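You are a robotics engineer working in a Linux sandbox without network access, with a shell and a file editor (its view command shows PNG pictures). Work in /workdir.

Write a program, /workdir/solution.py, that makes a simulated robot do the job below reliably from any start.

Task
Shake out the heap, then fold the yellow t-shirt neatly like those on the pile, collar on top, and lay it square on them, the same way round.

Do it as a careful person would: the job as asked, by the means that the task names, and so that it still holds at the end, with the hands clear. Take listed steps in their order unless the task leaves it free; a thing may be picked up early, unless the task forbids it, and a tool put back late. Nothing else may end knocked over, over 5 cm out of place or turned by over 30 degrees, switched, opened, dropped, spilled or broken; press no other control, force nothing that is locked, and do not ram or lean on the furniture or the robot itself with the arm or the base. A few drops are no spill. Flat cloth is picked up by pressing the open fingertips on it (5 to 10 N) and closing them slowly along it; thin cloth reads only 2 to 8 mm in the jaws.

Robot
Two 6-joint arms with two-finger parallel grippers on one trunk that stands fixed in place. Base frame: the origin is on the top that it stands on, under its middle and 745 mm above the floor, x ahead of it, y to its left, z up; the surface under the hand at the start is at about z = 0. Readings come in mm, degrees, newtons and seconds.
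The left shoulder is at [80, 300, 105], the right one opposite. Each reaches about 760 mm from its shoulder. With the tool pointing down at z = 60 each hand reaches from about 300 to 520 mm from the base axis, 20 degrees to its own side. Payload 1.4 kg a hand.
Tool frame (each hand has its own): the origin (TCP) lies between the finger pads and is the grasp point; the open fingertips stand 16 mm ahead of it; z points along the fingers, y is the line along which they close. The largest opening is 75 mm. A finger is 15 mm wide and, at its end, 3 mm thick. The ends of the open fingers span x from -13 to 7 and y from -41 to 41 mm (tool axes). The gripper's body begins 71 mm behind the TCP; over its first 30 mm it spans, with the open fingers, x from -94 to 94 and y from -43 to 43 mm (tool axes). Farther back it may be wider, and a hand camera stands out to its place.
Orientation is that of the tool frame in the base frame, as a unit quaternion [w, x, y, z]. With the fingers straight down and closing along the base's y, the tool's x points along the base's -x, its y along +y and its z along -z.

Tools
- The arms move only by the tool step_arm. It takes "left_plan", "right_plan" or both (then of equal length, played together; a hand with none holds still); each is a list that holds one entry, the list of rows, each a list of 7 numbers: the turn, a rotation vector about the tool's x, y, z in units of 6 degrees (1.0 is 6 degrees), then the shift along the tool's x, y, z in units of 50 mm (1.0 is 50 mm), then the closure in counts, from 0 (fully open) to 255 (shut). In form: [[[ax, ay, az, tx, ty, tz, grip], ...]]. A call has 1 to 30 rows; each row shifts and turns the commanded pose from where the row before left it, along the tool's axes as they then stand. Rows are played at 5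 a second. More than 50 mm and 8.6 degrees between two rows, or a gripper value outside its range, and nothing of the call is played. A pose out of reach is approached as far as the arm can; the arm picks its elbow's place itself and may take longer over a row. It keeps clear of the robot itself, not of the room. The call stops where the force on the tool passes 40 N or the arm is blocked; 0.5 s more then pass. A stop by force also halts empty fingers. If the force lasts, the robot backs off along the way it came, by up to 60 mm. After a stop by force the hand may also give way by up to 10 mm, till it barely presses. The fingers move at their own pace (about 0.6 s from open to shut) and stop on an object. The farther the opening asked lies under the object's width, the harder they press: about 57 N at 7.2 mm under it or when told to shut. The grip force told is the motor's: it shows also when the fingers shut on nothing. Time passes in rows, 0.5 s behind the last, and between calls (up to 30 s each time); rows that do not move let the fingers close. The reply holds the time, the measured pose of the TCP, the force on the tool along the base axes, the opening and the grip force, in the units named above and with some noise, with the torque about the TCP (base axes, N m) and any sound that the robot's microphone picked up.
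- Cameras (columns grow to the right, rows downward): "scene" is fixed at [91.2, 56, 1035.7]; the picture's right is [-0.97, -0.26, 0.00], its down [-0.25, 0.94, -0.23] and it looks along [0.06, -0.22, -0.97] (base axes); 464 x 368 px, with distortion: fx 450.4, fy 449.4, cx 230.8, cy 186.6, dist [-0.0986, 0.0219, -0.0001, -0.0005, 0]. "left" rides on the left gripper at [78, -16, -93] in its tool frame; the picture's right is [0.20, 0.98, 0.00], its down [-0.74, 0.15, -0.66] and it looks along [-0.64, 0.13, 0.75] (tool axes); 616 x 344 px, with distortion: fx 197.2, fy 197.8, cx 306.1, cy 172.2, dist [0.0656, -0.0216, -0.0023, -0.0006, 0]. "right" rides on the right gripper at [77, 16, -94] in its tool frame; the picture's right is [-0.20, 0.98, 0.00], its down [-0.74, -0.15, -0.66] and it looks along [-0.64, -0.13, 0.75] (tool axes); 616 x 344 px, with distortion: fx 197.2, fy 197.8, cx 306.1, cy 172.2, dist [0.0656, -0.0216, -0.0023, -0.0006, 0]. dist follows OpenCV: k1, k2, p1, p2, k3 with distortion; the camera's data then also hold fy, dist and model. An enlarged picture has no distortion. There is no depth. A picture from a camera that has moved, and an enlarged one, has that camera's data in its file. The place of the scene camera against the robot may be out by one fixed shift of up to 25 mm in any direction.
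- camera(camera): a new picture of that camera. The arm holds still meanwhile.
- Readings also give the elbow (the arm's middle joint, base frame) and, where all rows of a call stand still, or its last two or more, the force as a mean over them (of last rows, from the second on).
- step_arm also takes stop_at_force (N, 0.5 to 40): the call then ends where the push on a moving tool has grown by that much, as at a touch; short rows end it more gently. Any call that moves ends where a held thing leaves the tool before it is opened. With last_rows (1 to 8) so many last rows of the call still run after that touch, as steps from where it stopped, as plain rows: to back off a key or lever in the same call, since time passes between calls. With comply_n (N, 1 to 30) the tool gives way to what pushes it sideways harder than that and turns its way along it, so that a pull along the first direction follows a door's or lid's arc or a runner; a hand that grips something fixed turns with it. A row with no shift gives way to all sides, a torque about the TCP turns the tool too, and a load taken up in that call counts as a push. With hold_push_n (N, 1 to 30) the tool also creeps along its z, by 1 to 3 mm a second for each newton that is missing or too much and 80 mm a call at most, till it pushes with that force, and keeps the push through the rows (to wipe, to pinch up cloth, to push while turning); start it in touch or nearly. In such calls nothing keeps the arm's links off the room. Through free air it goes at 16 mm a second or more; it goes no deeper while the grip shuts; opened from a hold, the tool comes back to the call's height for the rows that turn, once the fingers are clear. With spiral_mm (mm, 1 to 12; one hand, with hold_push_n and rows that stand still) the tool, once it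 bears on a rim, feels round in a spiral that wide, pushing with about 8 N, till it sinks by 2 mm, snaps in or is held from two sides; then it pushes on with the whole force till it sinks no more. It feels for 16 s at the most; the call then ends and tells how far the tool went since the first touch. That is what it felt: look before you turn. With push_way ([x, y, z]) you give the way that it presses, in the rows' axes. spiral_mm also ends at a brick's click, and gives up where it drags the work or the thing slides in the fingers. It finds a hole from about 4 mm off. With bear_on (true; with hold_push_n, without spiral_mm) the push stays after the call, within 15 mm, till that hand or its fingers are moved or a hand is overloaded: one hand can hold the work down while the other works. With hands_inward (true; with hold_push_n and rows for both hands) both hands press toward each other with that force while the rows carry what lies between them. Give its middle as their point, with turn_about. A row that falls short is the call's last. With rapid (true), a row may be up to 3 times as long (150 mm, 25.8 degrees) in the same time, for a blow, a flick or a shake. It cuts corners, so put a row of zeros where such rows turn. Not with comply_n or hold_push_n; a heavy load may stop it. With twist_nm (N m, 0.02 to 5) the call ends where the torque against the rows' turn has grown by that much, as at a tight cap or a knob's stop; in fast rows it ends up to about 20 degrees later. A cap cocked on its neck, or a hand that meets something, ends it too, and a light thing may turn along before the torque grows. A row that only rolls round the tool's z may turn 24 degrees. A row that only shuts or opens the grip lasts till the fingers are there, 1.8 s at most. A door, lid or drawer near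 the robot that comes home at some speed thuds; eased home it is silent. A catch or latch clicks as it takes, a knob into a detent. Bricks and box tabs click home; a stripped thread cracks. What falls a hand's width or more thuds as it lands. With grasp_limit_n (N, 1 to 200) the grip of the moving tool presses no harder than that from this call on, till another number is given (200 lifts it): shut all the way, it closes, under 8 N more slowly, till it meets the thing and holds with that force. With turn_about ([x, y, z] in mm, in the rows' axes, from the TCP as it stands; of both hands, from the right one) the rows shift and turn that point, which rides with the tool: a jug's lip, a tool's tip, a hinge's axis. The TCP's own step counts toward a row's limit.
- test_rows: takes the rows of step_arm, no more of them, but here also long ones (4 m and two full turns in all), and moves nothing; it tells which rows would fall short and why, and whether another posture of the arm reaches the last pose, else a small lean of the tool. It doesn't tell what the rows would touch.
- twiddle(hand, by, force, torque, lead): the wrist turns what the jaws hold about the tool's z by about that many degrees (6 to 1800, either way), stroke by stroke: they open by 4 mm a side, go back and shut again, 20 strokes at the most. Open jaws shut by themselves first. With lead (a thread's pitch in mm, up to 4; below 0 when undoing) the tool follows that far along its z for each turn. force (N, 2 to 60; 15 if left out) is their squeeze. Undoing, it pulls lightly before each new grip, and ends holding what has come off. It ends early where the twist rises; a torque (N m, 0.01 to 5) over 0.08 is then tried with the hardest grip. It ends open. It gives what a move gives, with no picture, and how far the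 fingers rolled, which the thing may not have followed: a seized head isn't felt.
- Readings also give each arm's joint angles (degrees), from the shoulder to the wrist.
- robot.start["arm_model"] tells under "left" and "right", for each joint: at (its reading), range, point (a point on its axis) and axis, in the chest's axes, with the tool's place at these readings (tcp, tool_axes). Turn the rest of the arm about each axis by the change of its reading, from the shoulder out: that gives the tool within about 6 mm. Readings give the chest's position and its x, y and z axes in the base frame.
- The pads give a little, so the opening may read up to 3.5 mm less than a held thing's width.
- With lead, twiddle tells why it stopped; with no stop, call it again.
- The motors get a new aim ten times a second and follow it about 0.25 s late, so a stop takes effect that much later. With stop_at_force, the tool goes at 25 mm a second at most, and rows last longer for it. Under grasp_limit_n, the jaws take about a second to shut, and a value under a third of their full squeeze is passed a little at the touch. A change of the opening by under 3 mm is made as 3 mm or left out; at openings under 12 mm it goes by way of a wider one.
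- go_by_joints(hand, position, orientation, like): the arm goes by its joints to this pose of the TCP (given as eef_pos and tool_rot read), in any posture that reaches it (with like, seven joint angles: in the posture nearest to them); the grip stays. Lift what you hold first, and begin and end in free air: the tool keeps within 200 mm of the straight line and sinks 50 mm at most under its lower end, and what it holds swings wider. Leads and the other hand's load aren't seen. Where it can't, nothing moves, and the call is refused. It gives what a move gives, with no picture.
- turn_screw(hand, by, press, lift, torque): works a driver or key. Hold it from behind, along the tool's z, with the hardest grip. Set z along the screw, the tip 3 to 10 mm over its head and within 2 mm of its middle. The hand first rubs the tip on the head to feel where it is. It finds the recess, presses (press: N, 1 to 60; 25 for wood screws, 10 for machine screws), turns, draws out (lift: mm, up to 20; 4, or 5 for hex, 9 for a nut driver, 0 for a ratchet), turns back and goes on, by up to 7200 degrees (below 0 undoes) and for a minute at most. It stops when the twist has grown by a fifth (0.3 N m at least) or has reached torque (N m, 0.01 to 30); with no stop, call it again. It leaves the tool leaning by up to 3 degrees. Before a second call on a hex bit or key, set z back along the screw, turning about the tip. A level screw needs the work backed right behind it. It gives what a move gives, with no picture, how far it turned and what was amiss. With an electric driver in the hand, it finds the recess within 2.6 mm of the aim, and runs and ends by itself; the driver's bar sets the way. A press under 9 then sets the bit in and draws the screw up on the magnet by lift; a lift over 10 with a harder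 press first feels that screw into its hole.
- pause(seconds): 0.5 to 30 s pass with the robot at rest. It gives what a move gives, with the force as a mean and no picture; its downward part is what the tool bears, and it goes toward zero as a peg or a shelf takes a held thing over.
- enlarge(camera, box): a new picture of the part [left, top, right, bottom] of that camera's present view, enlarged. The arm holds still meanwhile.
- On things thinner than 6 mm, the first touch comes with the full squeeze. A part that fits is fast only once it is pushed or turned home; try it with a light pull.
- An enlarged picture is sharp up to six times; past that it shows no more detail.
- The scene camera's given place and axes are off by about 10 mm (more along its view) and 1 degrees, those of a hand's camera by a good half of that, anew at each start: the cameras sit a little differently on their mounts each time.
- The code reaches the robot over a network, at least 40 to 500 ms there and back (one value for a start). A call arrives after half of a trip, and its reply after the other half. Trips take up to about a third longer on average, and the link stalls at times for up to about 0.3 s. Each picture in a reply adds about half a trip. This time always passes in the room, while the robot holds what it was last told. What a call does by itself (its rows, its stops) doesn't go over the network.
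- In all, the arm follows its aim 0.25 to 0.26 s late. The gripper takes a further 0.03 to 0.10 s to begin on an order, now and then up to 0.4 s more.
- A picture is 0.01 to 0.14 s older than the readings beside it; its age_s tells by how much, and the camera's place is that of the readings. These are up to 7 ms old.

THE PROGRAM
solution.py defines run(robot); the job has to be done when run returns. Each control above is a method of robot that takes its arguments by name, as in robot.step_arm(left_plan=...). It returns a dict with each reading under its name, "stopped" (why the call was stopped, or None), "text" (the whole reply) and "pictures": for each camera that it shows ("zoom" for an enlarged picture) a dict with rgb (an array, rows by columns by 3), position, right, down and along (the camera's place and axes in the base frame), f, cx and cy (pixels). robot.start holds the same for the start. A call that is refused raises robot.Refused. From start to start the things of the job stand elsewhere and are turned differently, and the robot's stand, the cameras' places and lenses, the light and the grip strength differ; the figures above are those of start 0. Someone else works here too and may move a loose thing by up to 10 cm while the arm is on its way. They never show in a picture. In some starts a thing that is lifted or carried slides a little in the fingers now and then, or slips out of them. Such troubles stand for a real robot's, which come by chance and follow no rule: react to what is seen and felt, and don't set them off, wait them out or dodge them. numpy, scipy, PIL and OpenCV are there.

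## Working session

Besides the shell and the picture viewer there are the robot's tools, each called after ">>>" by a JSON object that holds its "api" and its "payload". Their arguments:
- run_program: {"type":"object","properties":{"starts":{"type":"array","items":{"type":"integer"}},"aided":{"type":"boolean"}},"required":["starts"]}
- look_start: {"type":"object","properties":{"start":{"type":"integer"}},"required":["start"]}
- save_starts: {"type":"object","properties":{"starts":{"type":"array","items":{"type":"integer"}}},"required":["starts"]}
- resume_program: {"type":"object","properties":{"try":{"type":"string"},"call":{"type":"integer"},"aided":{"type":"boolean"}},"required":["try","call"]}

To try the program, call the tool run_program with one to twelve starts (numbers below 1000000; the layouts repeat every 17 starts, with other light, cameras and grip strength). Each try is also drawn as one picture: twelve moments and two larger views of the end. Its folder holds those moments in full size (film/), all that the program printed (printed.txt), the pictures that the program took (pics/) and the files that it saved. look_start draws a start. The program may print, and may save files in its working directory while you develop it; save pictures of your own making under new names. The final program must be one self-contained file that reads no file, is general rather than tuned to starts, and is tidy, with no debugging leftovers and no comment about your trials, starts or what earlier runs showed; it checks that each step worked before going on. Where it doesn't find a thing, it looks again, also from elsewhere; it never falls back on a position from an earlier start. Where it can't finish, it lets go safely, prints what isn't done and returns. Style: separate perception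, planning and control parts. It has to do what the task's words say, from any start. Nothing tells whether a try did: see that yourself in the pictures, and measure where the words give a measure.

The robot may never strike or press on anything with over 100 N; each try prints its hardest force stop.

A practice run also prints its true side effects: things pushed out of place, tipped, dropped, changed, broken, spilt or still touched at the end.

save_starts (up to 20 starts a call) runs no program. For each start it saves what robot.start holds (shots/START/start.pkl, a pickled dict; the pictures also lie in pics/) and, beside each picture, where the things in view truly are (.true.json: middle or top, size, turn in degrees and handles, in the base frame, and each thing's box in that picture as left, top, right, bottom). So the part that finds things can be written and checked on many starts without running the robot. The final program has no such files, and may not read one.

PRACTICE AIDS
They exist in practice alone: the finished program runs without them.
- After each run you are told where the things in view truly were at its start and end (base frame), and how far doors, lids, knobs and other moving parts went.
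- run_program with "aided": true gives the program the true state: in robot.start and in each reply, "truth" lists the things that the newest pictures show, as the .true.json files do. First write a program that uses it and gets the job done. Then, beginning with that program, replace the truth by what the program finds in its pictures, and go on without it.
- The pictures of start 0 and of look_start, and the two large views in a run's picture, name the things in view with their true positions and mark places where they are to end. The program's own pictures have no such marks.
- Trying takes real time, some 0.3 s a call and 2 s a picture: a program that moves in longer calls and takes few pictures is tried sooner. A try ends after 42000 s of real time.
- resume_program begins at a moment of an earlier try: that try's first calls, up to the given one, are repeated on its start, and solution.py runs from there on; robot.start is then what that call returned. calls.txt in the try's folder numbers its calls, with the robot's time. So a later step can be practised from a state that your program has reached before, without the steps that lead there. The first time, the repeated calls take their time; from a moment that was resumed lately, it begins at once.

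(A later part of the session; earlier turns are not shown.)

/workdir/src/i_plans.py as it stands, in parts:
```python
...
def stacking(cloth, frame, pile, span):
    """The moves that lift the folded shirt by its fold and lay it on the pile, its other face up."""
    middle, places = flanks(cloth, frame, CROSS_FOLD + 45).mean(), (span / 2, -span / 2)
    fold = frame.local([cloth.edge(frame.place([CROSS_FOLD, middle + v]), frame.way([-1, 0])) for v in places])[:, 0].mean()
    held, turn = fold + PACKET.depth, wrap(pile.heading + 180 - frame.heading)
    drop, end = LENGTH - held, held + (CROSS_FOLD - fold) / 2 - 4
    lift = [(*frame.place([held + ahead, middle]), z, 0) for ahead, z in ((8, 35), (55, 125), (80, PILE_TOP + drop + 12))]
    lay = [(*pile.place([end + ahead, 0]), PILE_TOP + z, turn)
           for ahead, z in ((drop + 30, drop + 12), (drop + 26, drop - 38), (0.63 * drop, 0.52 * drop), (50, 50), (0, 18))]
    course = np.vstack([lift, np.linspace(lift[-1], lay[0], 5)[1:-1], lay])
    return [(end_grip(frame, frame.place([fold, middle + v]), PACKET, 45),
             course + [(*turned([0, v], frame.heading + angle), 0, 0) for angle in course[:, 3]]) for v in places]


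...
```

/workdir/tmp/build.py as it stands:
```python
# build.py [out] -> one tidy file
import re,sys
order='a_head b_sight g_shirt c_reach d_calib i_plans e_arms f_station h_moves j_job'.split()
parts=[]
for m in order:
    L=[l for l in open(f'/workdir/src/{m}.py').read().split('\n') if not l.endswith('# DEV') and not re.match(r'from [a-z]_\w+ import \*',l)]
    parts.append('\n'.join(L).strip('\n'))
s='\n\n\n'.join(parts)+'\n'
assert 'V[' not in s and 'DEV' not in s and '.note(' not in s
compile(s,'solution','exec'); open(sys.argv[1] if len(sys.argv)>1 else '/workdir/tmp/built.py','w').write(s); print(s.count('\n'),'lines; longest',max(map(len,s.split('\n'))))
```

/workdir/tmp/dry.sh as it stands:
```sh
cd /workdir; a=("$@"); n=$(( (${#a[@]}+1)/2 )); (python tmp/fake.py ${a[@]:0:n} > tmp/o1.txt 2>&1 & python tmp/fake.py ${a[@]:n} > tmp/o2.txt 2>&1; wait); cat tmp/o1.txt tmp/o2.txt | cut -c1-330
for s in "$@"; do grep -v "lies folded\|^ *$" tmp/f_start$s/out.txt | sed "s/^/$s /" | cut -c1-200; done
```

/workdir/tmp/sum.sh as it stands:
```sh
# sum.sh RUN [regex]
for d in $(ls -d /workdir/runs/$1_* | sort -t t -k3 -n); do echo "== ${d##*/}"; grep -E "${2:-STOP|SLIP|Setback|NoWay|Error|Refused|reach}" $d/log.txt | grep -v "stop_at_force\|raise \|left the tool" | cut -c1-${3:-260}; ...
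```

```bash
cd /workdir; cat src/f_station.py src/g_shirt.py src/dev.py
```

```text
from d_calib import *
from e_arms import *
from i_plans import *
# =============================================================================
# Control: looking and calibrating
# =============================================================================

GLANCES = ((380, 320, 90, 40), (360, 310, 105, 45), (380, 280, 45, 20))
SPOTS = ((385, 250, None), (370, 250, -90), (460, 240, 0), (470, 180, None), (430, 110, 80), (480, -40, -40),
         (320, -130, 30), (270, 30, -20), (380, 20, -90))


class Station:
    """The robot's senses and its basic moves."""

    def __init__(self, robot):
        self.robot = robot
        self.arms = Arms(robot)
        self.cell = self.arms.cell
        self.calibration = Calibration(View(robot.start["pictures"]["scene"]))

    def travel(self, targets, height=130.0, opening=None):
        """Brings empty hands to new poses over the top of what lies on the table."""
        for more in (0.0, 60.0):
            legs = self.cell.route(self.arms.now, targets, height + more)
            if legs is None:
                break
            with contextlib.suppress(Bumped):
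                for paths in legs:
                    self.arms.play(paths, opening)
                return
        raise NoWay(f"no clear path for the {' and '.join(targets)} hand")

    def rise(self, hands, height=60.0):
        """Moves the hands straight up, or down if the height is below 0, as far as there is room."""
        for share in (1.0, 0.6, 0.3):
            with contextlib.suppress(NoWay):
                return self.arms.move({hand: [self.arms.now[hand] + share * height * UP] for hand in hands}, pace=20.0)

    def park(self, hands=tuple(SIDE)):
        away = {hand: park_pose(hand) for hand in hands if abs(self.arms.now[hand] - park_pose(hand)).max() > 25}
        if away:
            self.travel(away)

    def stand_clear(self, hand):
        """Takes both hands away from the pile while it stands before this one."""
        self.travel({hand: pose([300, 480 * SIDE[hand]], 170, 40 * SIDE[hand], 20), OTHER[hand]: park_pose(OTHER[hand])}, 170)

    def withdraw(self):
        self.travel({hand: park_pose(hand) + 100 * (side == self.cell.open_side) * UP for hand, side in SIDE.items()}, 170,
                    dict.fromkeys(SIDE, OPEN))

    def other_arm(self, hand):
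        return self.cell.obstacle(OTHER[hand], self.arms.now[OTHER[hand]])

    def picture(self, camera):
        return self.robot.camera(camera=camera)["pictures"][camera]

    def scene(self):
        return self.calibration.scene_view(self.picture("scene"))

    def zoom(self, scene, middle, scale):
        half = scene.size / scale / 2
        middle = np.clip(middle, half, scene.size - half)
        box = [int(round(v)) for v in (*(middle - half), *(middle + half))]
        return self.calibration.scene_view(self.robot.enlarge(camera="scene", box=box)["pictures"]["zoom"])

    def hand_view(self, hand):
        return self.calibration.hand_view(self.picture(hand), hand, self.arms.read(hand), self.arms.gap(hand))

    def view_from_above(self, hand, point, radius=PILE_RADIUS):
        for target in viewing_poses(self.cell, hand, point, radius, self.other_arm(hand)):
            with contextlib.suppress(NoWay):
                self.travel({hand: target}, 190, {hand: 0.0})
                return self.hand_view(hand)
        raise NoWay("the hand's camera cannot get over what it should see")

    def scene_map(self, colour, z, scale=3.2):
        """The level z, from the scene picture and enlarged tiles of the shirt of that colour."""
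        scene = self.scene()
        pixels = scene.pixels(at_height(Cloth([TableMap([scene], z)], colour).outline, z))
        low, high = np.maximum(pixels.min(0) - 6, 0), np.minimum(pixels.max(0) + 6, scene.size)
        counts = np.ceil((high - low) / (scene.size / scale - 3)).astype(int)
        tiles = [self.zoom(scene, low + (high - low) * (np.array(tile) + 0.5) / counts, scale) for tile in np.ndindex(*counts)]
        return TableMap([scene, *tiles], z)

    def look(self, z=4.0):
        """The yellow shirt on the table; a hand's camera shows what the scene camera's view cuts off."""
        self.park()
        maps = [self.scene_map(yellow, z)]
        cloth = Cloth(maps)
        for _ in range(2):
            cut = cloth.outline[largest_patch(~lookup(cloth.seen, cloth.outline))]
            if len(cut) < 25:
                break
            point = cut.mean(0) + 30 * unit(cut.mean(0) - cloth.centre)
            hand = "left" if point[1] + 100 * self.cell.open_side > 0 else "right"
            with contextlib.suppress(NoWay):
                maps.append(TableMap([self.view_from_above(hand, point, 70.0)], z))
                cloth = Cloth(maps)
                self.park()
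        return cloth

    def look_at_pile(self, hand, place, colour, z):
        """The top shirt of the pile near a place; that hand's camera shows what the scene camera cannot."""
        maps, rim = [], place + PILE_RADIUS * direction(np.arange(0, 360, 30)).T
        if abs(place[1]) < 380:
            with contextlib.suppress(Setback):
                self.stand_clear(hand)
                maps.append(self.scene_map(colour, z))
        if not maps or not lookup(maps[0].seen, rim).all():
            maps.append(TableMap([self.view_from_above(hand, place)], z))
        return Cloth(maps, colour)

    def spot_pile(self):
        """Glances to both sides with the hand cameras; gives the hand on the pile's side and about where the pile is."""
        for x, y, spin, way in GLANCES:
            self.travel({hand: np.array([x, y * side, 150, spin * side, *(60 * direction(way * side))])
                         for hand, side in SIDE.items()})
            found = {hand: patch_in(View(self.picture(hand)), pink, PILE_TOP + 20) for hand in SIDE}
            self.robot.note('spotted', found)  # DEV
            hand = max(found, key=lambda hand: found[hand][0])
            if found[hand][0] > 3000:
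                way = found[hand][1] - foot(hand)
                return hand, foot(hand) + np.clip(np.linalg.norm(way), 300, 400) * unit(way)
        raise Setback("the pile is nowhere to be seen")

    def touch_table(self, hand):
        """Lowers the shut fingers until they meet the table."""
        above = self.arms.now[hand] - (tips_of(self.arms.now[hand])[2] - 34) * UP
        if self.arms.now[hand][2] > above[2] + 10:
            self.arms.move({hand: [above]}, pace=20.0, firm=[0])
        self.arms.play({hand: above - np.linspace(0, tips_of(above)[2] + 16, 12)[:, None] * UP}, stop_at_force=6)
        tcp, axes = self.arms.read(hand)
        if self.arms.reading["stopped"] and tcp[2] + FINGERTIP * axes[2, 2] < 30:
            self.calibration.add_touch(hand, (tcp, axes))

    def sight_fingertips(self, hand, scene):
        tool, tip = self.arms.read(hand), tips_of(self.arms.now[hand])
        if scene.shows(tip, 4):
            zoom = self.zoom(scene, scene.pixels(tip), 4.5)
            pixel = find_fingertips(zoom, *tool)
            if pixel is not None:
                self.calibration.add_sighting(hand, tool, zoom.rays(pixel)[0])

    def calibrate(self, pile):
        """Shows the fingertips to the scene camera and touches the table with them, clear of shirt and pile."""
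        self.park()
        scene = self.scene()
        cloth = Cloth([TableMap([scene])])
        for hand, side in SIDE.items():
            for x, y, way in SPOTS:
                spot = np.array([x, y * side])
                bare = lookup(cloth.inside, spot) < -85
                tip = np.array([*spot, (36.0 if way is None else 70.0) if bare else 150.0])
                if way is None:
                    target = on_tips(pose(spot, tip[2], bearing(spot - foot(hand)), 6.0)) if bare else None
                else:
                    target = showing_pose(self.cell, hand, tip, way * side, scene.position, self.other_arm(hand))
                if target is None:
                    continue
                balls = self.cell.obstacle(hand, target)[0]
                over = np.maximum(lookup(cloth.inside, balls) + 30, PILE_RADIUS - np.linalg.norm(balls[:, :2] - pile, axis=1))
                if bare and ((balls[:, 2] - BALL_RADII < 100) & (over + BALL_RADII > 0))[:-1].any():
                    bare, target = False, target + (150.0 - tip[2]) * UP
                with contextlib.suppress(Setback):
                    self.travel({hand: target}, opening={hand: 0.0})
                    if way is not None:
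                        self.sight_fingertips(hand, scene)
                    if bare:
                        self.touch_table(hand)
            self.park([hand])
        self.calibration.fit()
        self.arms.set_offsets(self.calibration.offsets)

    def survey(self, cloth, frame, count):
        """Betters the calibration by looking at the shirt's flat edge with the hands' cameras."""
        points, outward = flat_edge(cloth, frame)
        if len(points) < 25:
            return
        shots = {hand: [] for hand in SIDE}
        for hand in SIDE:
            for target in survey_poses(self.cell, hand, self.arms.now, points, outward, count):
                with contextlib.suppress(NoWay):
                    self.travel({hand: target}, 90, {hand: OPEN})
                    shots[hand].append((self.arms.read(hand), self.picture(hand)))
            self.park([hand])
        self.calibration.add_survey(shots, points, outward)
        self.arms.set_offsets(self.calibration.offsets)
        self.robot.keep('state', self.cell.offsets, self.calibration.values)  # DEV
        self.robot.note('survey', [len(e) for e in self.calibration.evidence.values()], self.calibration.values * Calibration.SPREAD)  # DEV
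from b_sight import *
# =============================================================================
# Perception: the shirt's shape
# =============================================================================
# Points of a shirt are (u, v): u runs from the hem to the collar, v across from the middle.

LENGTH, HALF_WIDTH = 437.0, 159.0
HALF_OUTLINE = np.array([(0, HALF_WIDTH), (257, HALF_WIDTH), (255, 201), (333, 243), (392, 139), (426, 61), (LENGTH, 50),
                         (426, 28), (423, 0)])
FLOWER, CUFF, EDGE_HEIGHT = np.array([290.0, 0.0]), np.array([300.0, 240.0]), 3.0
# The sides are folded in a little farther than on the pile, since they spread while the shirt is turned over.
SIDE_FOLD, CROSS_FOLD, FOLDED_HEM, PILE_TOP = 86.0, 210.0, 398.0, 50.0
FOLDED_MIDDLE, FOLDED_SIZE = np.array([(CROSS_FOLD + LENGTH) / 2, 0.0]), np.array([LENGTH - CROSS_FOLD, 188.0])


class Frame:
    """A place and a heading on the table."""

    def __init__(self, point, heading, local=(0.0, 0.0)):
        self.origin, self.heading = point - turned(local, heading), float(heading)

    def place(self, points):
        return self.origin + turned(points, self.heading)

    def local(self, points):
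        return turned(np.asarray(points) - self.origin, -self.heading)

    def way(self, local):
        return unit(turned(local, self.heading))


def pattern(sides=(), start=0.0, end=LENGTH, line=SIDE_FOLD):
    """Points round a shirt whose `sides` (1, -1) are folded in, and of which u = `start` to `end` is left."""
    mask = np.zeros((500, 460), np.uint8)
    cv2.fillPoly(mask, [(np.vstack([HALF_OUTLINE, HALF_OUTLINE[::-1] * [1, -1]]) + [10, 250]).astype(np.int32)], 1)
    mask[:, :int(start) + 10] = mask[:, int(end) + 11:] = 0
    for side in sides:
        mask[(np.arange(500) - 250) * side > line] = 0
    return cv2.findContours(mask, cv2.RETR_EXTERNAL, cv2.CHAIN_APPROX_NONE)[0][0][::8, 0] - [10.0, 250.0]


FOLDED = pattern((1, -1), CROSS_FOLD)
PILED = FOLDED_MIDDLE + 0.96 * (pattern((1, -1), CROSS_FOLD, line=FOLDED_SIZE[1] / 2) - FOLDED_MIDDLE)
SKIRT = pattern()[pattern()[:, 0] < 220]


def match(patch, points, guess, shift=80, turn=25, pivot=None):
    """The frame near `guess` that lays a pattern's points on the outline, and the share of them that lie on it."""
    middle = points.mean(0) if pivot is None else pivot
    steps = np.arange(-shift, shift + 1, 10.0)
    places = guess.place(middle) + np.stack(np.meshgrid(steps, steps), -1).reshape(-1, 2)
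    trials = []
    for heading in guess.heading + np.arange(-turn, turn + 1, 5.0):
        laid = places[:, None] + turned(points - middle, heading)
        score = np.where(lookup(patch.seen, laid), np.exp(-(lookup(patch.inside, laid) / 12)**2), 0.5).mean(1)
        trials.append((score.max(), *places[score.argmax()], heading))

    def misses(values):
        cells = Frame(values[:2], values[2], middle).place(shown) - MAP_ORIGIN
        return ndimage.map_coordinates(patch.inside, cells.T, float, order=1, mode="nearest")

    values = np.array(max(trials)[1:])
    shown = points[lookup(patch.seen, Frame(values[:2], values[2], middle).place(points))]
    if len(shown) < len(points) / 4:
        return guess, 0.0
    values = least_squares(misses, values, loss="cauchy", f_scale=6.0, x_scale=[3.0, 3.0, 1.0]).x
    return Frame(values[:2], wrap(values[2]), middle), float((abs(misses(values)) < 10).mean())


def find_skirt(cloth, guess):
    """The frame of a shirt whose hem and lower flanks lie flat, or None."""
    for guess, shift, turn in ((guess, 40, 10), (Frame(cloth.centre, 0.0, SKIRT.mean(0)), 180, 180)):
        frame, fit = match(cloth, SKIRT, guess, shift, turn)
        if fit > 0.7 and lookup(cloth.inside, frame.place(SKIRT.mean(0))) > 40:
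            return frame
    return None


def flat_edge(cloth, frame):
    """Points on the outline of the shirt's lower part, which lies flat, and the outward directions there."""
    outline = ndimage.gaussian_filter1d(cloth.outline, 2, axis=0, mode="wrap")
    (u, v), chosen = frame.local(outline).T, ndimage.minimum_filter1d(lookup(cloth.seen, outline), 20, mode="wrap")
    hem, flank = (abs(u) < 15) & (abs(v) < HALF_WIDTH - 15), (abs(abs(v) - HALF_WIDTH) < 12) & (u > 15) & (u < 160)
    chosen = np.flatnonzero(chosen & (hem | flank))[::6]
    outward = turned(np.where(hem[:, None], [-1, 0], np.sign(v)[:, None] * [0, 1]), frame.heading)
    return at_height(outline[chosen], EDGE_HEIGHT), at_height(outward[chosen], 0.0)


def patch_in(view, colour, z):
    """The area and the middle of the patch of that colour, taken to lie at height z."""
    try:
        top = Cloth([TableMap([view], z)], colour)
    except Setback:
        return 0.0, None
    return top.area, top.centre


def folded_frame(top, guess=None):
    """The frame of a folded shirt that lies face up, by its outline and its print or a guess, and how well it fits."""
    if top.flower is not None:
        return match(top, PILED, Frame(top.flower, 0.0, FLOWER), 10, 180, FLOWER)
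    if guess is None:
        raise Setback("the print of the folded shirt does not show")
    return match(top, PILED, Frame(top.centre, guess.heading, FOLDED_MIDDLE), 20, 30)


def margins(top, pile):
    """By how much a shirt reaches beyond the pile's fold, first flank, collar and second flank."""
    low, high = np.percentile(pile.local(top.outline), [2, 98], axis=0) - np.percentile(PILED, [2, 98], axis=0)
    return np.r_[-low, high]
import os,time,json,pickle,sys,traceback
import numpy as np
np.set_printoptions(precision=1,suppress=True,linewidth=220)
def start_no():
    import re
    return int(re.search(r'start(\d+)',os.getcwd()).group(1))
class Log:
    """wraps robot: logs every call to log.txt"""
    def __init__(s,robot):
        s._r=robot; s.start=robot.start; s.Refused=robot.Refused; s.t0=time.time(); s.n=0; s.f=open('log.txt','w'); s.truth=robot.start.get('truth'); s.recs=open('recs.pkl','wb')
    def note(s,*a):
        print('#',*a,file=s.f,flush=True)
    def keep(s,*a):
        with open('keep.pkl','ab') as f: pickle.dump((s.n,)+a,f)
    def show(s,name,rgb,marks=(),lines=()):
        import cv2
        name=name or s.name
        im=np.ascontiguousarray(rgb[120:,420:1380][::-1,::-1,::-1]); cv2.imwrite(f'map_{s.n:03d}_{name}.png',im)
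        with open('maps.pkl','ab') as f: pickle.dump((f'map_{s.n:03d}_{name}.png',marks,lines,s.truth),f)
    probing=False; name='x'; stage='0'
    def trace(s): s.note(traceback.format_exc())
    def job(s,J):
        import b_sight
        s.scene_probe=lambda name: s.show('p'+s.stage,b_sight.TableMap([J.station.scene()]).rgb); dry(J)
    def things(s): return things(s)
    def close_ups(s,J,name='above'):
        import cv2,j_job as j
        c=J.pile.place(j.FOLDED_MIDDLE); h=J.pile_hand
        try:
            v=J.station.view_from_above(h,c,125.); s.keep('view',name,v)
            cv2.imwrite(f'probe_6_{name}.jpg',v.rgb[...,::-1]); name=='above' and J.station.stand_clear(h)
        except j.Setback: pass
    def probe(s,name,hands,scene=False):
        if not s.probing: return
        import cv2
        for h in hands:
            im=s.camera(camera=h)['pictures'][h]['rgb']; cv2.imwrite(f'probe_{s.stage}_{name}_{h}.jpg',im[...,::-1])
        if scene: s.scene_probe(name)
    def __getattr__(s,name):
        fn=getattr(s._r,name)
        def call(**kw):
            r=fn(**kw); s.n+=1
            o=f"{s.n} {name} real={time.time()-s.t0:.0f} t={r.get('time_s')} "+' '.join(f'{k}={len(v[0]) if k.endswith("plan") else v}' for k,v in kw.items())
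            for h in ('left','right'):
                if h+'_plan' in kw and h+'_eef_pos' in r:
                    o+=f" | {h[0]} {np.round(r[h+'_eef_pos'],1).tolist()} F={np.round(r[h+'_contact_force']).astype(int).tolist()} gap={r[h+'_finger_gap']}"
            if r.get('stopped'): o+=' STOP '+r['stopped'][:90]
            ex=[l for l in r['text'].split('\n') if not l.startswith(('left_','right_','left joints','right joints','hardest','stops so','chest','time_s','taken','stopped')) and 'times' not in l]
            if ex: o+=' TEXT '+'; '.join(ex)
            if r.get('truth') and r.get('pictures'):
                s.truth=r['truth']
                for t in r['truth']:
                    if 'yellow' in t['name']: o+=f" TRUE own={np.array(t['own_corners']).astype(int).tolist()} neck={np.array(t['neck']).astype(int).tolist()} open={t['lies_open']} top={t['top_z']}"
            print(o,file=s.f,flush=True)
            pickle.dump((s.n,name,kw,{k:v for k,v in r.items() if k!='pictures'}),s.recs); s.recs.flush()
            return r
        return call
    def shirt(s):
        return [t for t in s.truth if 'yellow' in t['name']][0]
def guarded(fn):
    def run(robot):
        r=Log(robot)
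        try: fn(r)
        except Exception: r.note(traceback.format_exc())
        print(' '*2500)
    return run
def stream(f):
    f=open(f,'rb'); o=[]
    while True:
        try:o.append(pickle.load(f))
        except EOFError: return o
def dry(J):
    """in a dry run, the looks give a made-up shirt near the expected place"""
    if 'tmp' not in os.getcwd(): return
    sys.path.insert(0,'/workdir/tmp'); import lm,j_job as j
    rng=np.random.default_rng(start_no()); g=lm.side_of(start_no())
    t=[t for t in J.station.robot.start['truth'] if 'pink' in t['name']] or [dict(centre=[55,583],yaw=-104)]; home=j.Frame(np.array(t[0]['centre'][:2]),t[0]['yaw']+90,j.FOLDED_MIDDLE)
    def jog(F,k=1): return j.Frame(F.place([200,0])+rng.normal(0,8*k,2),F.heading+rng.normal(0,2.5*k),[200,0])
    def locate(points,guess,*a):
        name=J.station.robot.name; J.shape=points
        J.station.park(); J.frame=jog(guess,.2 if a else 1); J.cloth=lm.synth(j.pattern(end=295) if points is j.SKIRT else points if np.ptp(points[:,0])<350 else j.pattern([k for k in (1,-1) if (points[:,1]*k).max()<120]),J.frame,g>0 and name=='hem'); J.station.robot.note('located',name); J.fit=.95; return .95
    def see_top(place):
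        abs(place[1])<380 and J.station.stand_clear(J.pile_hand); (abs(place[1])>380 or start_no()%2) and J.station.view_from_above(J.pile_hand,place); return lm.synth(j.FOLDED,jog(J.pile) if J.pile else home,True)
    J.station.robot.scene_probe=lambda n:0; j.match=lambda c,p,guess,*a:(jog(guess),.9); j.find_skirt=lambda c,f:f
    J.locate=locate; J.see_top=see_top; j.Cloth.has_left=lambda *a:False; j.Calibration.add_survey=lambda *a:0
    import f_station; j.patch_in=f_station.patch_in=lambda v,*a:(2e4*(v.position[1]*g>0),home.place(j.FOLDED_MIDDLE))
def things(robot):
    return [(t['name'][7:10],*t['centre'][:2],t.get('yaw',t.get('top_z'))) for t in robot.truth or []]
```

```bash
cd /workdir; time bash tmp/dry.sh 0 2 5 8 11 3 4 6 7 9 14 10; python tmp/build.py; wc tmp/built.py
```

```text
0 sim 292.6 cpu 17.9 []
2 sim 269.8 cpu 16.8 []
5 sim 291.2 cpu 17.4 []
8 sim 290.2 cpu 15.3 []
11 sim 308.0 cpu 55.0 []
3 sim 299.4 cpu 25.2 []
4 sim 294.6 cpu 23.2 []
6 sim 291.6 cpu 24.2 []
7 sim 298.0 cpu 20.3 []
9 sim 304.4 cpu 22.2 []
14 sim 298.0 cpu 23.7 []
10 sim 310.4 cpu 22.8 []
2016 lines; longest 137
  2016  12091 103269 tmp/built.py
real	2m28.949s
user	4m13.298s
sys	0m7.458s
```

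```bash
cd /workdir; sed -i 's|held + (CROSS_FOLD - fold) / 2 - 4|held + (CROSS_FOLD - fold) / 2 - 9|' src/i_plans.py; rm -rf tmp/src026; cp -r src tmp/src026; cp solution.py tmp/sol026.py
```

```text
(no output)
```

>>> {"api": "run_program", "payload": {"starts": [0,2,5,8,11,3,4,6,7,9,10,14], "aided": true}}

```text
start 0: the program ran to its end; ended at 446 s after 306 calls; force stops 0; side effects: none; picture: runs/026_start0/film.png
truly, at the start (base frame, mm): yellow t-shirt middle [237.0, -42.0, 28.0], its own corners (two of the hem, then the upper outer ends) [[299.0, -62.0, 2.0], [273.0, 26.0, 2.0], [243.0, 54.0, 1.0], [279.0, -126.0, 1.0]], the middle of its top edge [137.0, -19.0, 2.0], 21% lying open; folded pink t-shirt middle [345.0, -627.0, 39.0], turned 105.0 degrees; folded green t-shirt middle [335.0, -640.0, 18.0], turned 102.0 degrees; shirt board middle [341.0, -633.0, 4.0], turned 103.0 degrees
truly, at the end (base frame, mm): yellow t-shirt middle [368.0, -605.0, 63.0], its own corners (two of the hem, then the upper outer ends) [[321.0, -693.0, 52.0], [254.0, -574.0, 52.0], [311.0, -637.0, 56.0], [316.0, -591.0, 69.0]], the middle of its top edge [246.0, -630.0, 52.0], 28% lying open; folded pink t-shirt middle [355.0, -598.0, 39.0], turned 103.0 degrees; folded green t-shirt middle [345.0, -610.0, 18.0], turned 101.0 degrees; shirt board middle [351.0, -603.0, 4.0], turned 102.0 degrees

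start 2: the program ran to its end; ended at 409 s after 300 calls; force stops 0; side effects: none; picture: runs/026_start2/film.png
truly, at the start (base frame, mm): yellow t-shirt middle [227.0, -41.0, 28.0], its own corners (two of the hem, then the upper outer ends) [[288.0, -63.0, 2.0], [266.0, 26.0, 2.0], [237.0, 55.0, 1.0], [265.0, -126.0, 1.0]], the middle of its top edge [128.0, -13.0, 2.0], 21% lying open; folded pink t-shirt middle [316.0, -535.0, 39.0], turned 67.0 degrees; folded green t-shirt middle [307.0, -540.0, 18.0], turned 65.0 degrees; shirt board middle [310.0, -538.0, 4.0], turned 66.0 degrees
truly, at the end (base frame, mm): yellow t-shirt middle [330.0, -520.0, 64.0], its own corners (two of the hem, then the upper outer ends) [[245.0, -553.0, 57.0], [268.0, -445.0, 56.0], [267.0, -542.0, 63.0], [274.0, -482.0, 71.0]], the middle of its top edge [214.0, -504.0, 51.0], 27% lying open; folded pink t-shirt middle [311.0, -508.0, 39.0], turned 77.0 degrees; folded green t-shirt middle [301.0, -507.0, 18.0], turned 75.0 degrees; shirt board middle [305.0, -512.0, 4.0], turned 76.0 degrees

start 5: the program ran to its end; ended at 455 s after 313 calls; force stops 0; side effects: none; picture: runs/026_start5/film.png
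truly, at the start (base frame, mm): yellow t-shirt middle [187.0, 80.0, 28.0], its own corners (two of the hem, then the upper outer ends) [[245.0, 50.0, 2.0], [234.0, 142.0, 2.0], [209.0, 174.0, 1.0], [214.0, -9.0, 1.0]], the middle of its top edge [93.0, 120.0, 2.0], 21% lying open; folded pink t-shirt middle [309.0, -489.0, 39.0], turned 89.0 degrees; folded green t-shirt middle [299.0, -491.0, 18.0], turned 86.0 degrees; shirt board middle [303.0, -493.0, 4.0], turned 88.0 degrees
truly, at the end (base frame, mm): yellow t-shirt middle [328.0, -472.0, 63.0], its own corners (two of the hem, then the upper outer ends) [[248.0, -499.0, 55.0], [246.0, -423.0, 51.0], [288.0, -530.0, 67.0], [265.0, -436.0, 70.0]], the middle of its top edge [201.0, -474.0, 51.0], 28% lying open; folded pink t-shirt middle [309.0, -466.0, 39.0], turned 88.0 degrees; folded green t-shirt middle [299.0, -467.0, 18.0], turned 85.0 degrees; shirt board middle [303.0, -471.0, 4.0], turned 87.0 degrees

start 8: the program ran to its end; ended at 485 s after 343 calls; force stops 3, the hardest at 46 N; side effects: none; picture: runs/026_start8/film.png
truly, at the start (base frame, mm): yellow t-shirt middle [252.0, 7.0, 28.0], its own corners (two of the hem, then the upper outer ends) [[316.0, -9.0, 2.0], [284.0, 78.0, 2.0], [253.0, 104.0, 1.0], [299.0, -74.0, 1.0]], the middle of its top edge [151.0, 25.0, 2.0], 21% lying open; folded pink t-shirt middle [380.0, -575.0, 39.0], turned 116.0 degrees; folded green t-shirt middle [373.0, -581.0, 18.0], turned 113.0 degrees; shirt board middle [377.0, -582.0, 4.0], turned 114.0 degrees
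truly, at the end (base frame, mm): yellow t-shirt middle [398.0, -541.0, 65.0], its own corners (two of the hem, then the upper outer ends) [[351.0, -622.0, 51.0], [303.0, -544.0, 59.0], [340.0, -582.0, 52.0], [346.0, -527.0, 77.0]], the middle of its top edge [289.0, -587.0, 51.0], 26% lying open; folded pink t-shirt middle [383.0, -544.0, 39.0], turned 112.0 degrees; folded green t-shirt middle [373.0, -556.0, 18.0], turned 110.0 degrees; shirt board middle [377.0, -556.0, 4.0], turned 112.0 degrees

start 11: the program ran to its end; ended at 379 s after 334 calls; force stops 0; side effects: none; picture: runs/026_start11/film.png
truly, at the start (base frame, mm): yellow t-shirt middle [179.0, -80.0, 28.0], its own corners (two of the hem, then the upper outer ends) [[244.0, -88.0, 2.0], [202.0, -7.0, 2.0], [168.0, 15.0, 1.0], [236.0, -155.0, 1.0]], the middle of its top edge [77.0, -76.0, 2.0], 20% lying open; folded pink t-shirt middle [346.0, -551.0, 39.0], turned 90.0 degrees; folded green t-shirt middle [336.0, -553.0, 18.0], turned 87.0 degrees; shirt board middle [340.0, -555.0, 4.0], turned 88.0 degrees
truly, at the end (base frame, mm): yellow t-shirt middle [356.0, -539.0, 63.0], its own corners (two of the hem, then the upper outer ends) [[280.0, -583.0, 56.0], [261.0, -486.0, 54.0], [314.0, -502.0, 68.0], [304.0, -514.0, 73.0]], the middle of its top edge [239.0, -545.0, 51.0], 27% lying open; folded pink t-shirt middle [344.0, -534.0, 39.0], turned 88.0 degrees; folded green t-shirt middle [334.0, -536.0, 18.0], turned 86.0 degrees; shirt board middle [338.0, -539.0, 4.0], turned 87.0 degrees

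start 3: the program ran to its end; ended at 378 s after 305 calls; force stops 0; side effects: none; picture: runs/026_start3/film.png
truly, at the start (base frame, mm): yellow t-shirt middle [270.0, 39.0, 28.0], its own corners (two of the hem, then the upper outer ends) [[205.0, 37.0, 2.0], [259.0, -38.0, 2.0], [296.0, -54.0, 1.0], [203.0, 104.0, 1.0]], the middle of its top edge [372.0, 50.0, 2.0], 20% lying open; folded pink t-shirt middle [94.0, 536.0, 39.0], turned -92.0 degrees; folded green t-shirt middle [104.0, 537.0, 18.0], turned -95.0 degrees; shirt board middle [100.0, 540.0, 4.0], turned -93.0 degrees
truly, at the end (base frame, mm): yellow t-shirt middle [102.0, 549.0, 61.0], its own corners (two of the hem, then the upper outer ends) [[182.0, 612.0, 58.0], [169.0, 458.0, 58.0], [144.0, 590.0, 61.0], [166.0, 500.0, 59.0]], the middle of its top edge [224.0, 532.0, 49.0], 31% lying open; folded pink t-shirt middle [108.0, 551.0, 39.0], turned -94.0 degrees

start 4: the program ran to its end; ended at 373 s after 295 calls; force stops 0; side effects: none; picture: runs/026_start4/film.png
truly, at the start (base frame, mm): yellow t-shirt middle [233.0, 14.0, 28.0], its own corners (two of the hem, then the upper outer ends) [[169.0, 4.0, 2.0], [231.0, -64.0, 2.0], [270.0, -76.0, 1.0], [159.0, 70.0, 1.0]], the middle of its top edge [333.0, 36.0, 2.0], 21% lying open; folded pink t-shirt middle [76.0, 579.0, 39.0], turned -92.0 degrees; folded green t-shirt middle [86.0, 580.0, 18.0], turned -95.0 degrees; shirt board middle [81.0, 583.0, 4.0], turned -93.0 degrees
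truly, at the end (base frame, mm): yellow t-shirt middle [81.0, 592.0, 60.0], its own corners (two of the hem, then the upper outer ends) [[151.0, 631.0, 59.0], [157.0, 494.0, 51.0], [96.0, 614.0, 59.0], [182.0, 576.0, 51.0]], the middle of its top edge [199.0, 555.0, 51.0], 33% lying open

start 6: the program ran to its end; ended at 407 s after 359 calls; force stops 0; side effects: none; picture: runs/026_start6/film.png
truly, at the start (base frame, mm): yellow t-shirt middle [320.0, 35.0, 28.0], its own corners (two of the hem, then the upper outer ends) [[264.0, 70.0, 2.0], [267.0, -22.0, 2.0], [288.0, -57.0, 1.0], [301.0, 126.0, 1.0]], the middle of its top edge [410.0, -14.0, 2.0], 20% lying open; folded pink t-shirt middle [183.0, 564.0, 39.0], turned -59.0 degrees; folded green t-shirt middle [188.0, 569.0, 18.0], turned -61.0 degrees; shirt board middle [185.0, 571.0, 4.0], turned -60.0 degrees
truly, at the end (base frame, mm): yellow t-shirt middle [189.0, 567.0, 60.0], its own corners (two of the hem, then the upper outer ends) [[254.0, 637.0, 51.0], [311.0, 488.0, 41.0], [209.0, 604.0, 59.0], [265.0, 566.0, 57.0]], the middle of its top edge [298.0, 603.0, 51.0], 31% lying open; folded pink t-shirt middle [206.0, 570.0, 39.0], turned -71.0 degrees; folded green t-shirt middle [212.0, 582.0, 18.0], turned -73.0 degrees; shirt board middle [207.0, 578.0, 4.0], turned -72.0 degrees

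start 7: the program ran to its end; ended at 400 s after 346 calls; force stops 0; side effects: none; picture: runs/026_start7/film.png
truly, at the start (base frame, mm): yellow t-shirt middle [325.0, 90.0, 28.0], its own corners (two of the hem, then the upper outer ends) [[260.0, 91.0, 2.0], [309.0, 14.0, 2.0], [346.0, -5.0, 1.0], [262.0, 158.0, 1.0]], the middle of its top edge [427.0, 94.0, 2.0], 21% lying open; folded pink t-shirt middle [172.0, 663.0, 39.0], turned -69.0 degrees; folded green t-shirt middle [181.0, 672.0, 18.0], turned -72.0 degrees; shirt board middle [175.0, 670.0, 4.0], turned -70.0 degrees
truly, at the end (base frame, mm): yellow t-shirt middle [194.0, 678.0, 58.0], its own corners (two of the hem, then the upper outer ends) [[248.0, 740.0, 61.0], [271.0, 592.0, 12.0], [221.0, 716.0, 57.0], [273.0, 667.0, 64.0]], the middle of its top edge [316.0, 702.0, 50.0], 34% lying open

start 9: the program ran to its end; ended at 475 s after 358 calls; force stops 0; side effects: none; picture: runs/026_start9/film.png
truly, at the start (base frame, mm): yellow t-shirt middle [258.0, 33.0, 28.0], its own corners (two of the hem, then the upper outer ends) [[205.0, 72.0, 2.0], [202.0, -20.0, 2.0], [222.0, -56.0, 1.0], [245.0, 126.0, 1.0]], the middle of its top edge [345.0, -20.0, 2.0], 21% lying open
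truly, at the end (base frame, mm): yellow t-shirt middle [65.0, 610.0, 60.0], its own corners (two of the hem, then the upper outer ends) [[157.0, 641.0, 58.0], [112.0, 472.0, 11.0], [92.0, 657.0, 65.0], [134.0, 582.0, 64.0]], the middle of its top edge [174.0, 592.0, 51.0], 31% lying open

start 10: the program ran to its end; ended at 295 s after 237 calls; force stops 1, the hardest at 45 N; side effects: none; picture: runs/026_start10/film.png
truly, at the start (base frame, mm): yellow t-shirt middle [233.0, 32.0, 28.0], its own corners (two of the hem, then the upper outer ends) [[170.0, 49.0, 2.0], [199.0, -38.0, 2.0], [230.0, -65.0, 1.0], [188.0, 114.0, 1.0]], the middle of its top edge [333.0, 12.0, 2.0], 20% lying open; folded pink t-shirt middle [96.0, 604.0, 39.0], turned -92.0 degrees; folded green t-shirt middle [106.0, 605.0, 18.0], turned -94.0 degrees; shirt board middle [101.0, 608.0, 4.0], turned -93.0 degrees
truly, at the end (base frame, mm): yellow t-shirt middle [285.0, -4.0, 8.0], its own corners (two of the hem, then the upper outer ends) [[265.0, 214.0, 9.0], [295.0, 216.0, 13.0], [278.0, -72.0, 16.0], [337.0, -117.0, 12.0]], the middle of its top edge [290.0, -197.0, 2.0], 49% lying open

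start 14: the program ran to its end; ended at 618 s after 398 calls; force stops 0; side effects: none; picture: runs/026_start14/film.png
truly, at the start (base frame, mm): yellow t-shirt middle [235.0, 43.0, 28.0], its own corners (two of the hem, then the upper outer ends) [[171.0, 58.0, 2.0], [203.0, -28.0, 2.0], [235.0, -54.0, 1.0], [187.0, 123.0, 1.0]], the middle of its top edge [336.0, 26.0, 2.0], 20% lying open; folded pink t-shirt middle [68.0, 576.0, 39.0], turned -90.0 degrees; folded green t-shirt middle [78.0, 579.0, 18.0], turned -93.0 degrees
truly, at the end (base frame, mm): yellow t-shirt middle [73.0, 576.0, 58.0], its own corners (two of the hem, then the upper outer ends) [[144.0, 639.0, 61.0], [121.0, 477.0, 5.0], [133.0, 606.0, 53.0], [162.0, 550.0, 51.0]], the middle of its top edge [198.0, 548.0, 50.0], 33% lying open
```

```bash
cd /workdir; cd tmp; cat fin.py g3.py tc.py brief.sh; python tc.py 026
```

```text
# fin.py RUN [starts] : strip, packet and top, each in its own frame
import sys,re; from lm import *
run=sys.argv[1]; only=sys.argv[2].split(',') if len(sys.argv)>2 and sys.argv[2] else None; sc=float(sys.argv[3]) if len(sys.argv)>3 else .8; cols=[]
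def frame_of(line,shape):
    a,b=shape-shape.mean(0),line-line.mean(0); h=np.degrees(np.arctan2((a[:,0]*b[:,1]-a[:,1]*b[:,0]).sum(),(a*b).sum())); return Frame(line.mean(0),h,shape.mean(0))
def cut(d,rec,shape,u0,u1,tx):
    F=frame_of(rec[2][1],shape); t=load(d+'/'+rec[0]); U,W=np.meshgrid(np.arange(u1,u0,-1/sc),np.arange(140,-140,-1/sc),indexing='ij')
    P=(F.place(np.stack([U,W],-1))-MAP_ORIGIN).astype(np.float32); im=cv2.remap(t.rgb[...,::-1].copy(),P[...,1],P[...,0],cv2.INTER_CUBIC)
    for u,v in shape: cv2.circle(im,(int((140-v)*sc),int((u1-u)*sc)),1,(255,0,255),-1)
    cv2.putText(im,tx,(3,14),0,.5,(0,0,255),1); return im
for d in sorted(glob.glob(f'/workdir/runs/{run}_start*'),key=lambda r:int(r.split('start')[-1])):
    s=d.split('start')[-1]
    if only and s not in only: continue
    M=stream(d+'/maps.pkl'); col=[]; S=pattern((1,-1))
    for names,shape,u0,u1 in ((('side','tuck'),S,-25,460),(('half',),FOLDED,180,465),(('top',),PILED,175,475)):
        R=[m for m in M if m[0][8:-4] in names and len(m[2])>1 and len(m[2][1])==len(shape)]
        col.append(cut(d,R[-1],shape,u0,u1,s+' '+R[-1][0][8:-4]) if R else np.zeros((len(np.arange(u1,u0,-1/sc)),len(np.arange(140,-140,-1/sc)),3),np.uint8))
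    if col[-1].any() or only: cols.append(np.vstack(col))
cv2.imwrite('/workdir/tmp/a.png',np.hstack(cols))
import cv2,numpy as np,sys,glob
ims=[]
for s in sys.argv[2].split(','):
    f=f'/workdir/runs/{sys.argv[1]}_start{s}/probe_6_above.jpg'; im=cv2.imread(f)
    if im is None: continue
    h=cv2.cvtColor(im,cv2.COLOR_BGR2HSV); m=(h[...,0]>17)&(h[...,0]<38)&(h[...,1]>130); y,x=np.nonzero(m); cy,cx=int(np.median(y)),int(np.median(x))
    im=np.pad(im,((150,150),(150,150),(0,0)))[cy+150-95:cy+150+95,cx+150-105:cx+150+105]; im=cv2.resize(im,None,fx=2,fy=2,interpolation=cv2.INTER_CUBIC); cv2.putText(im,s,(3,16),0,.6,(0,0,255),2); ims.append(im)
while len(ims)%4: ims.append(ims[0]*0)
cv2.imwrite('a.png',np.vstack([np.hstack(ims[i:i+4]) for i in range(0,len(ims),4)]))
# tc.py RUNS : true corners of the yellow shirt in the pink shirt's frame (a towards collar, b to the left; pink spans +-114.5, +-94.5)
import sys,glob; from lm import *
for run in sys.argv[1].split(','):
  for d in sorted(glob.glob(f'/workdir/runs/{run}_start*'),key=lambda r:int(r.split('start')[-1])):
    last=None; out=[]
    for r in stream(d+'/recs.pkl'):
        T={t['name'][7:10]:t for t in r[3].get('truth') or []}
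        if 't-s' in T and 'pin' in T and np.linalg.norm(np.subtract(T['t-s']['centre'],T['pin']['centre'])[:2])<70:
            y,p=T['t-s'],T['pin']; F=Frame(np.array(p['centre'][:2]),p['yaw']+90); C=np.c_[F.local(np.array(y['corners'])[:,:2]),np.array(y['corners'])[:,2]]
            C=C[np.argsort(np.arctan2(C[:,1],C[:,0]))]
            s=f"c {F.local(y['centre'][:2]).round()} neck {F.local(y['neck'][:2]).round()} top {y['top_z']:.0f} corners "+' '.join(str(c.round().astype(int)) for c in C)+f" W {C[3,1]-C[0,1]:.0f}/{C[2,1]-C[1,1]:.0f} at {p['centre'][:2]}"
            out.append(s)
    for s in ([out[0],out[-1]] if out and out[0].split(' at')[1]!=out[-1].split(' at')[1] else out[-1:]): print(run,d.split('start')[-1].rjust(2),' '.join(s.split()))
# brief.sh RUN : compact stage summary
bash /workdir/tmp/sum.sh $1 '# (located|span|pinched|Missed|Setback|one by|margins)' 100 | sed -e 's/# //; s/pinched //; s/Scoop/S/; s/Grip/G/; s/located/LOC/; s/span \([0-9]*\)\.[0-9]*/span \1/; s/left/L/; s/right/R/; s/\(gap [0-9.]*\) .*/\1;/; s/ lag//; s/gap /g/; s/\[(.*//; s/\(LOC [a-z]* \[[^]]*\] [-0-9.]* [0-9.]*\) [0-9.]*/\1 |/' | tr '\n' ' ' | sed -e 's/== /\n== /g' | tr -s ' '; echo
026  0 c [-12. 3.] neck [108. -7.] top 97 corners [-92 -75 87] [107 -87 58] [83 98 52] [-84 87 59] W 162/185 at [381.0, -236.0]
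026  0 c [-11. 10.] neck [113. 7.] top 89 corners [-87 -82 69] [109 -73 58] [ 85 112 45] [-121 82 74] W 164/185 at [355.0, -598.0]
026  2 c [-15. 3.] neck [101. 11.] top 108 corners [-94 -66 70] [ 91 -97 54] [ 70 108 51] [-95 79 55] W 145/205 at [360.0, -228.0]
026  2 c [-21. 7.] neck [95. 18.] top 94 corners [-109 -61 66] [ 89 -89 57] [ 64 112 45] [-117 81 78] W 142/202 at [311.0, -508.0]
026  3 c [-6. -2.] neck [117. -11.] top 93 corners [-95 -79 80] [112 -88 56] [107 92 64] [-91 90 68] W 169/180 at [400.0, 127.0]
026  3 c [-6. -2.] neck [117. -11.] top 82 corners [-109 -81 66] [112 -87 54] [107 91 64] [-95 90 55] W 170/178 at [108.0, 551.0]
026  4 c [-10. 6.] neck [111. -22.] top 92 corners [-99 -91 87] [104 -90 52] [ 97 115 43] [-101 76 85] W 167/205 at [408.0, 183.0]
026  4 c [-11. 6.] neck [110. -20.] top 86 corners [-107 -97 73] [106 -88 55] [ 95 114 39] [-106 82 72] W 179/202 at [91.0, 585.0]
026  5 c [-18. 3.] neck [106. 10.] top 108 corners [-93 -73 94] [104 -81 53] [ 79 105 51] [-88 82 61] W 155/186 at [365.0, -252.0]
026  5 c [-19. 5.] neck [108. 12.] top 92 corners [-107 -76 80] [106 -78 55] [ 82 108 47] [-120 81 66] W 157/186 at [309.0, -466.0]
026  6 c [-17. 1.] neck [97. -2.] top 96 corners [-101 -77 94] [ 78 -109 57] [83 98 49] [-94 87 82] W 164/207 at [405.0, 142.0]
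026  6 c [-17. 3.] neck [98. 1.] top 84 corners [-111 -93 75] [ 77 -114 51] [ 84 100 48] [-116 85 66] W 178/214 at [206.0, 570.0]
026  7 c [-7. -8.] neck [116. -4.] top 101 corners [-88 -96 89] [ 105 -103 53] [97 99 57] [-95 85 82] W 181/202 at [431.0, 131.0]
026  7 c [-7. -9.] neck [117. -4.] top 79 corners [ -97 -114 58] [ 109 -101 52] [ 93 104 54] [-113 78 63] W 192/205 at [200.0, 688.0]
026  8 c [-17. -1.] neck [97. -2.] top 98 corners [-89 -88 79] [102 -72 61] [89 76 64] [-91 82 66] W 170/148 at [380.0, -220.0]
026  8 c [-15. 3.] neck [103. 5.] top 90 corners [-98 -85 70] [101 -71 60] [94 84 61] [-116 73 66] W 158/155 at [383.0, -544.0]
026  9 c [-10. 8.] neck [100. 11.] top 94 corners [-79 -87 76] [ 66 -137 30] [ 74 112 38] [-105 86 80] W 173/248 at [421.0, 165.0]
026  9 c [-10. 7.] neck [100. 9.] top 86 corners [-90 -89 66] [ 65 -130 16] [ 78 108 40] [-112 87 67] W 176/238 at [74.0, 601.0]
026 11 c [-11. 3.] neck [106. 13.] top 106 corners [-95 -67 91] [101 -84 53] [92 94 56] [-84 81 63] W 148/178 at [383.0, -227.0]
026 11 c [-12. 5.] neck [105. 15.] top 92 corners [-94 -82 64] [105 -81 61] [96 94 55] [-110 89 68] W 172/176 at [344.0, -534.0]
026 14 c [ -9. -11.] neck [117. -37.] top 91 corners [-105 -88 83] [ 97 -111 52] [114 76 67] [-88 88 69] W 176/187 at [408.0, 126.0]
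026 14 c [-11. -13.] neck [115. -37.] top 83 corners [-112 -102 65] [ 98 -111 49] [107 81 61] [-107 78 63] W 180/191 at [84.0, 589.0]
```

```bash
cd /workdir/tmp; python fin.py 026 0,2,5,8,11 1.1; cp a.png b.png; python fin.py 026 3,4,6,7,9,14 1.0
```

```text
(no output)
```

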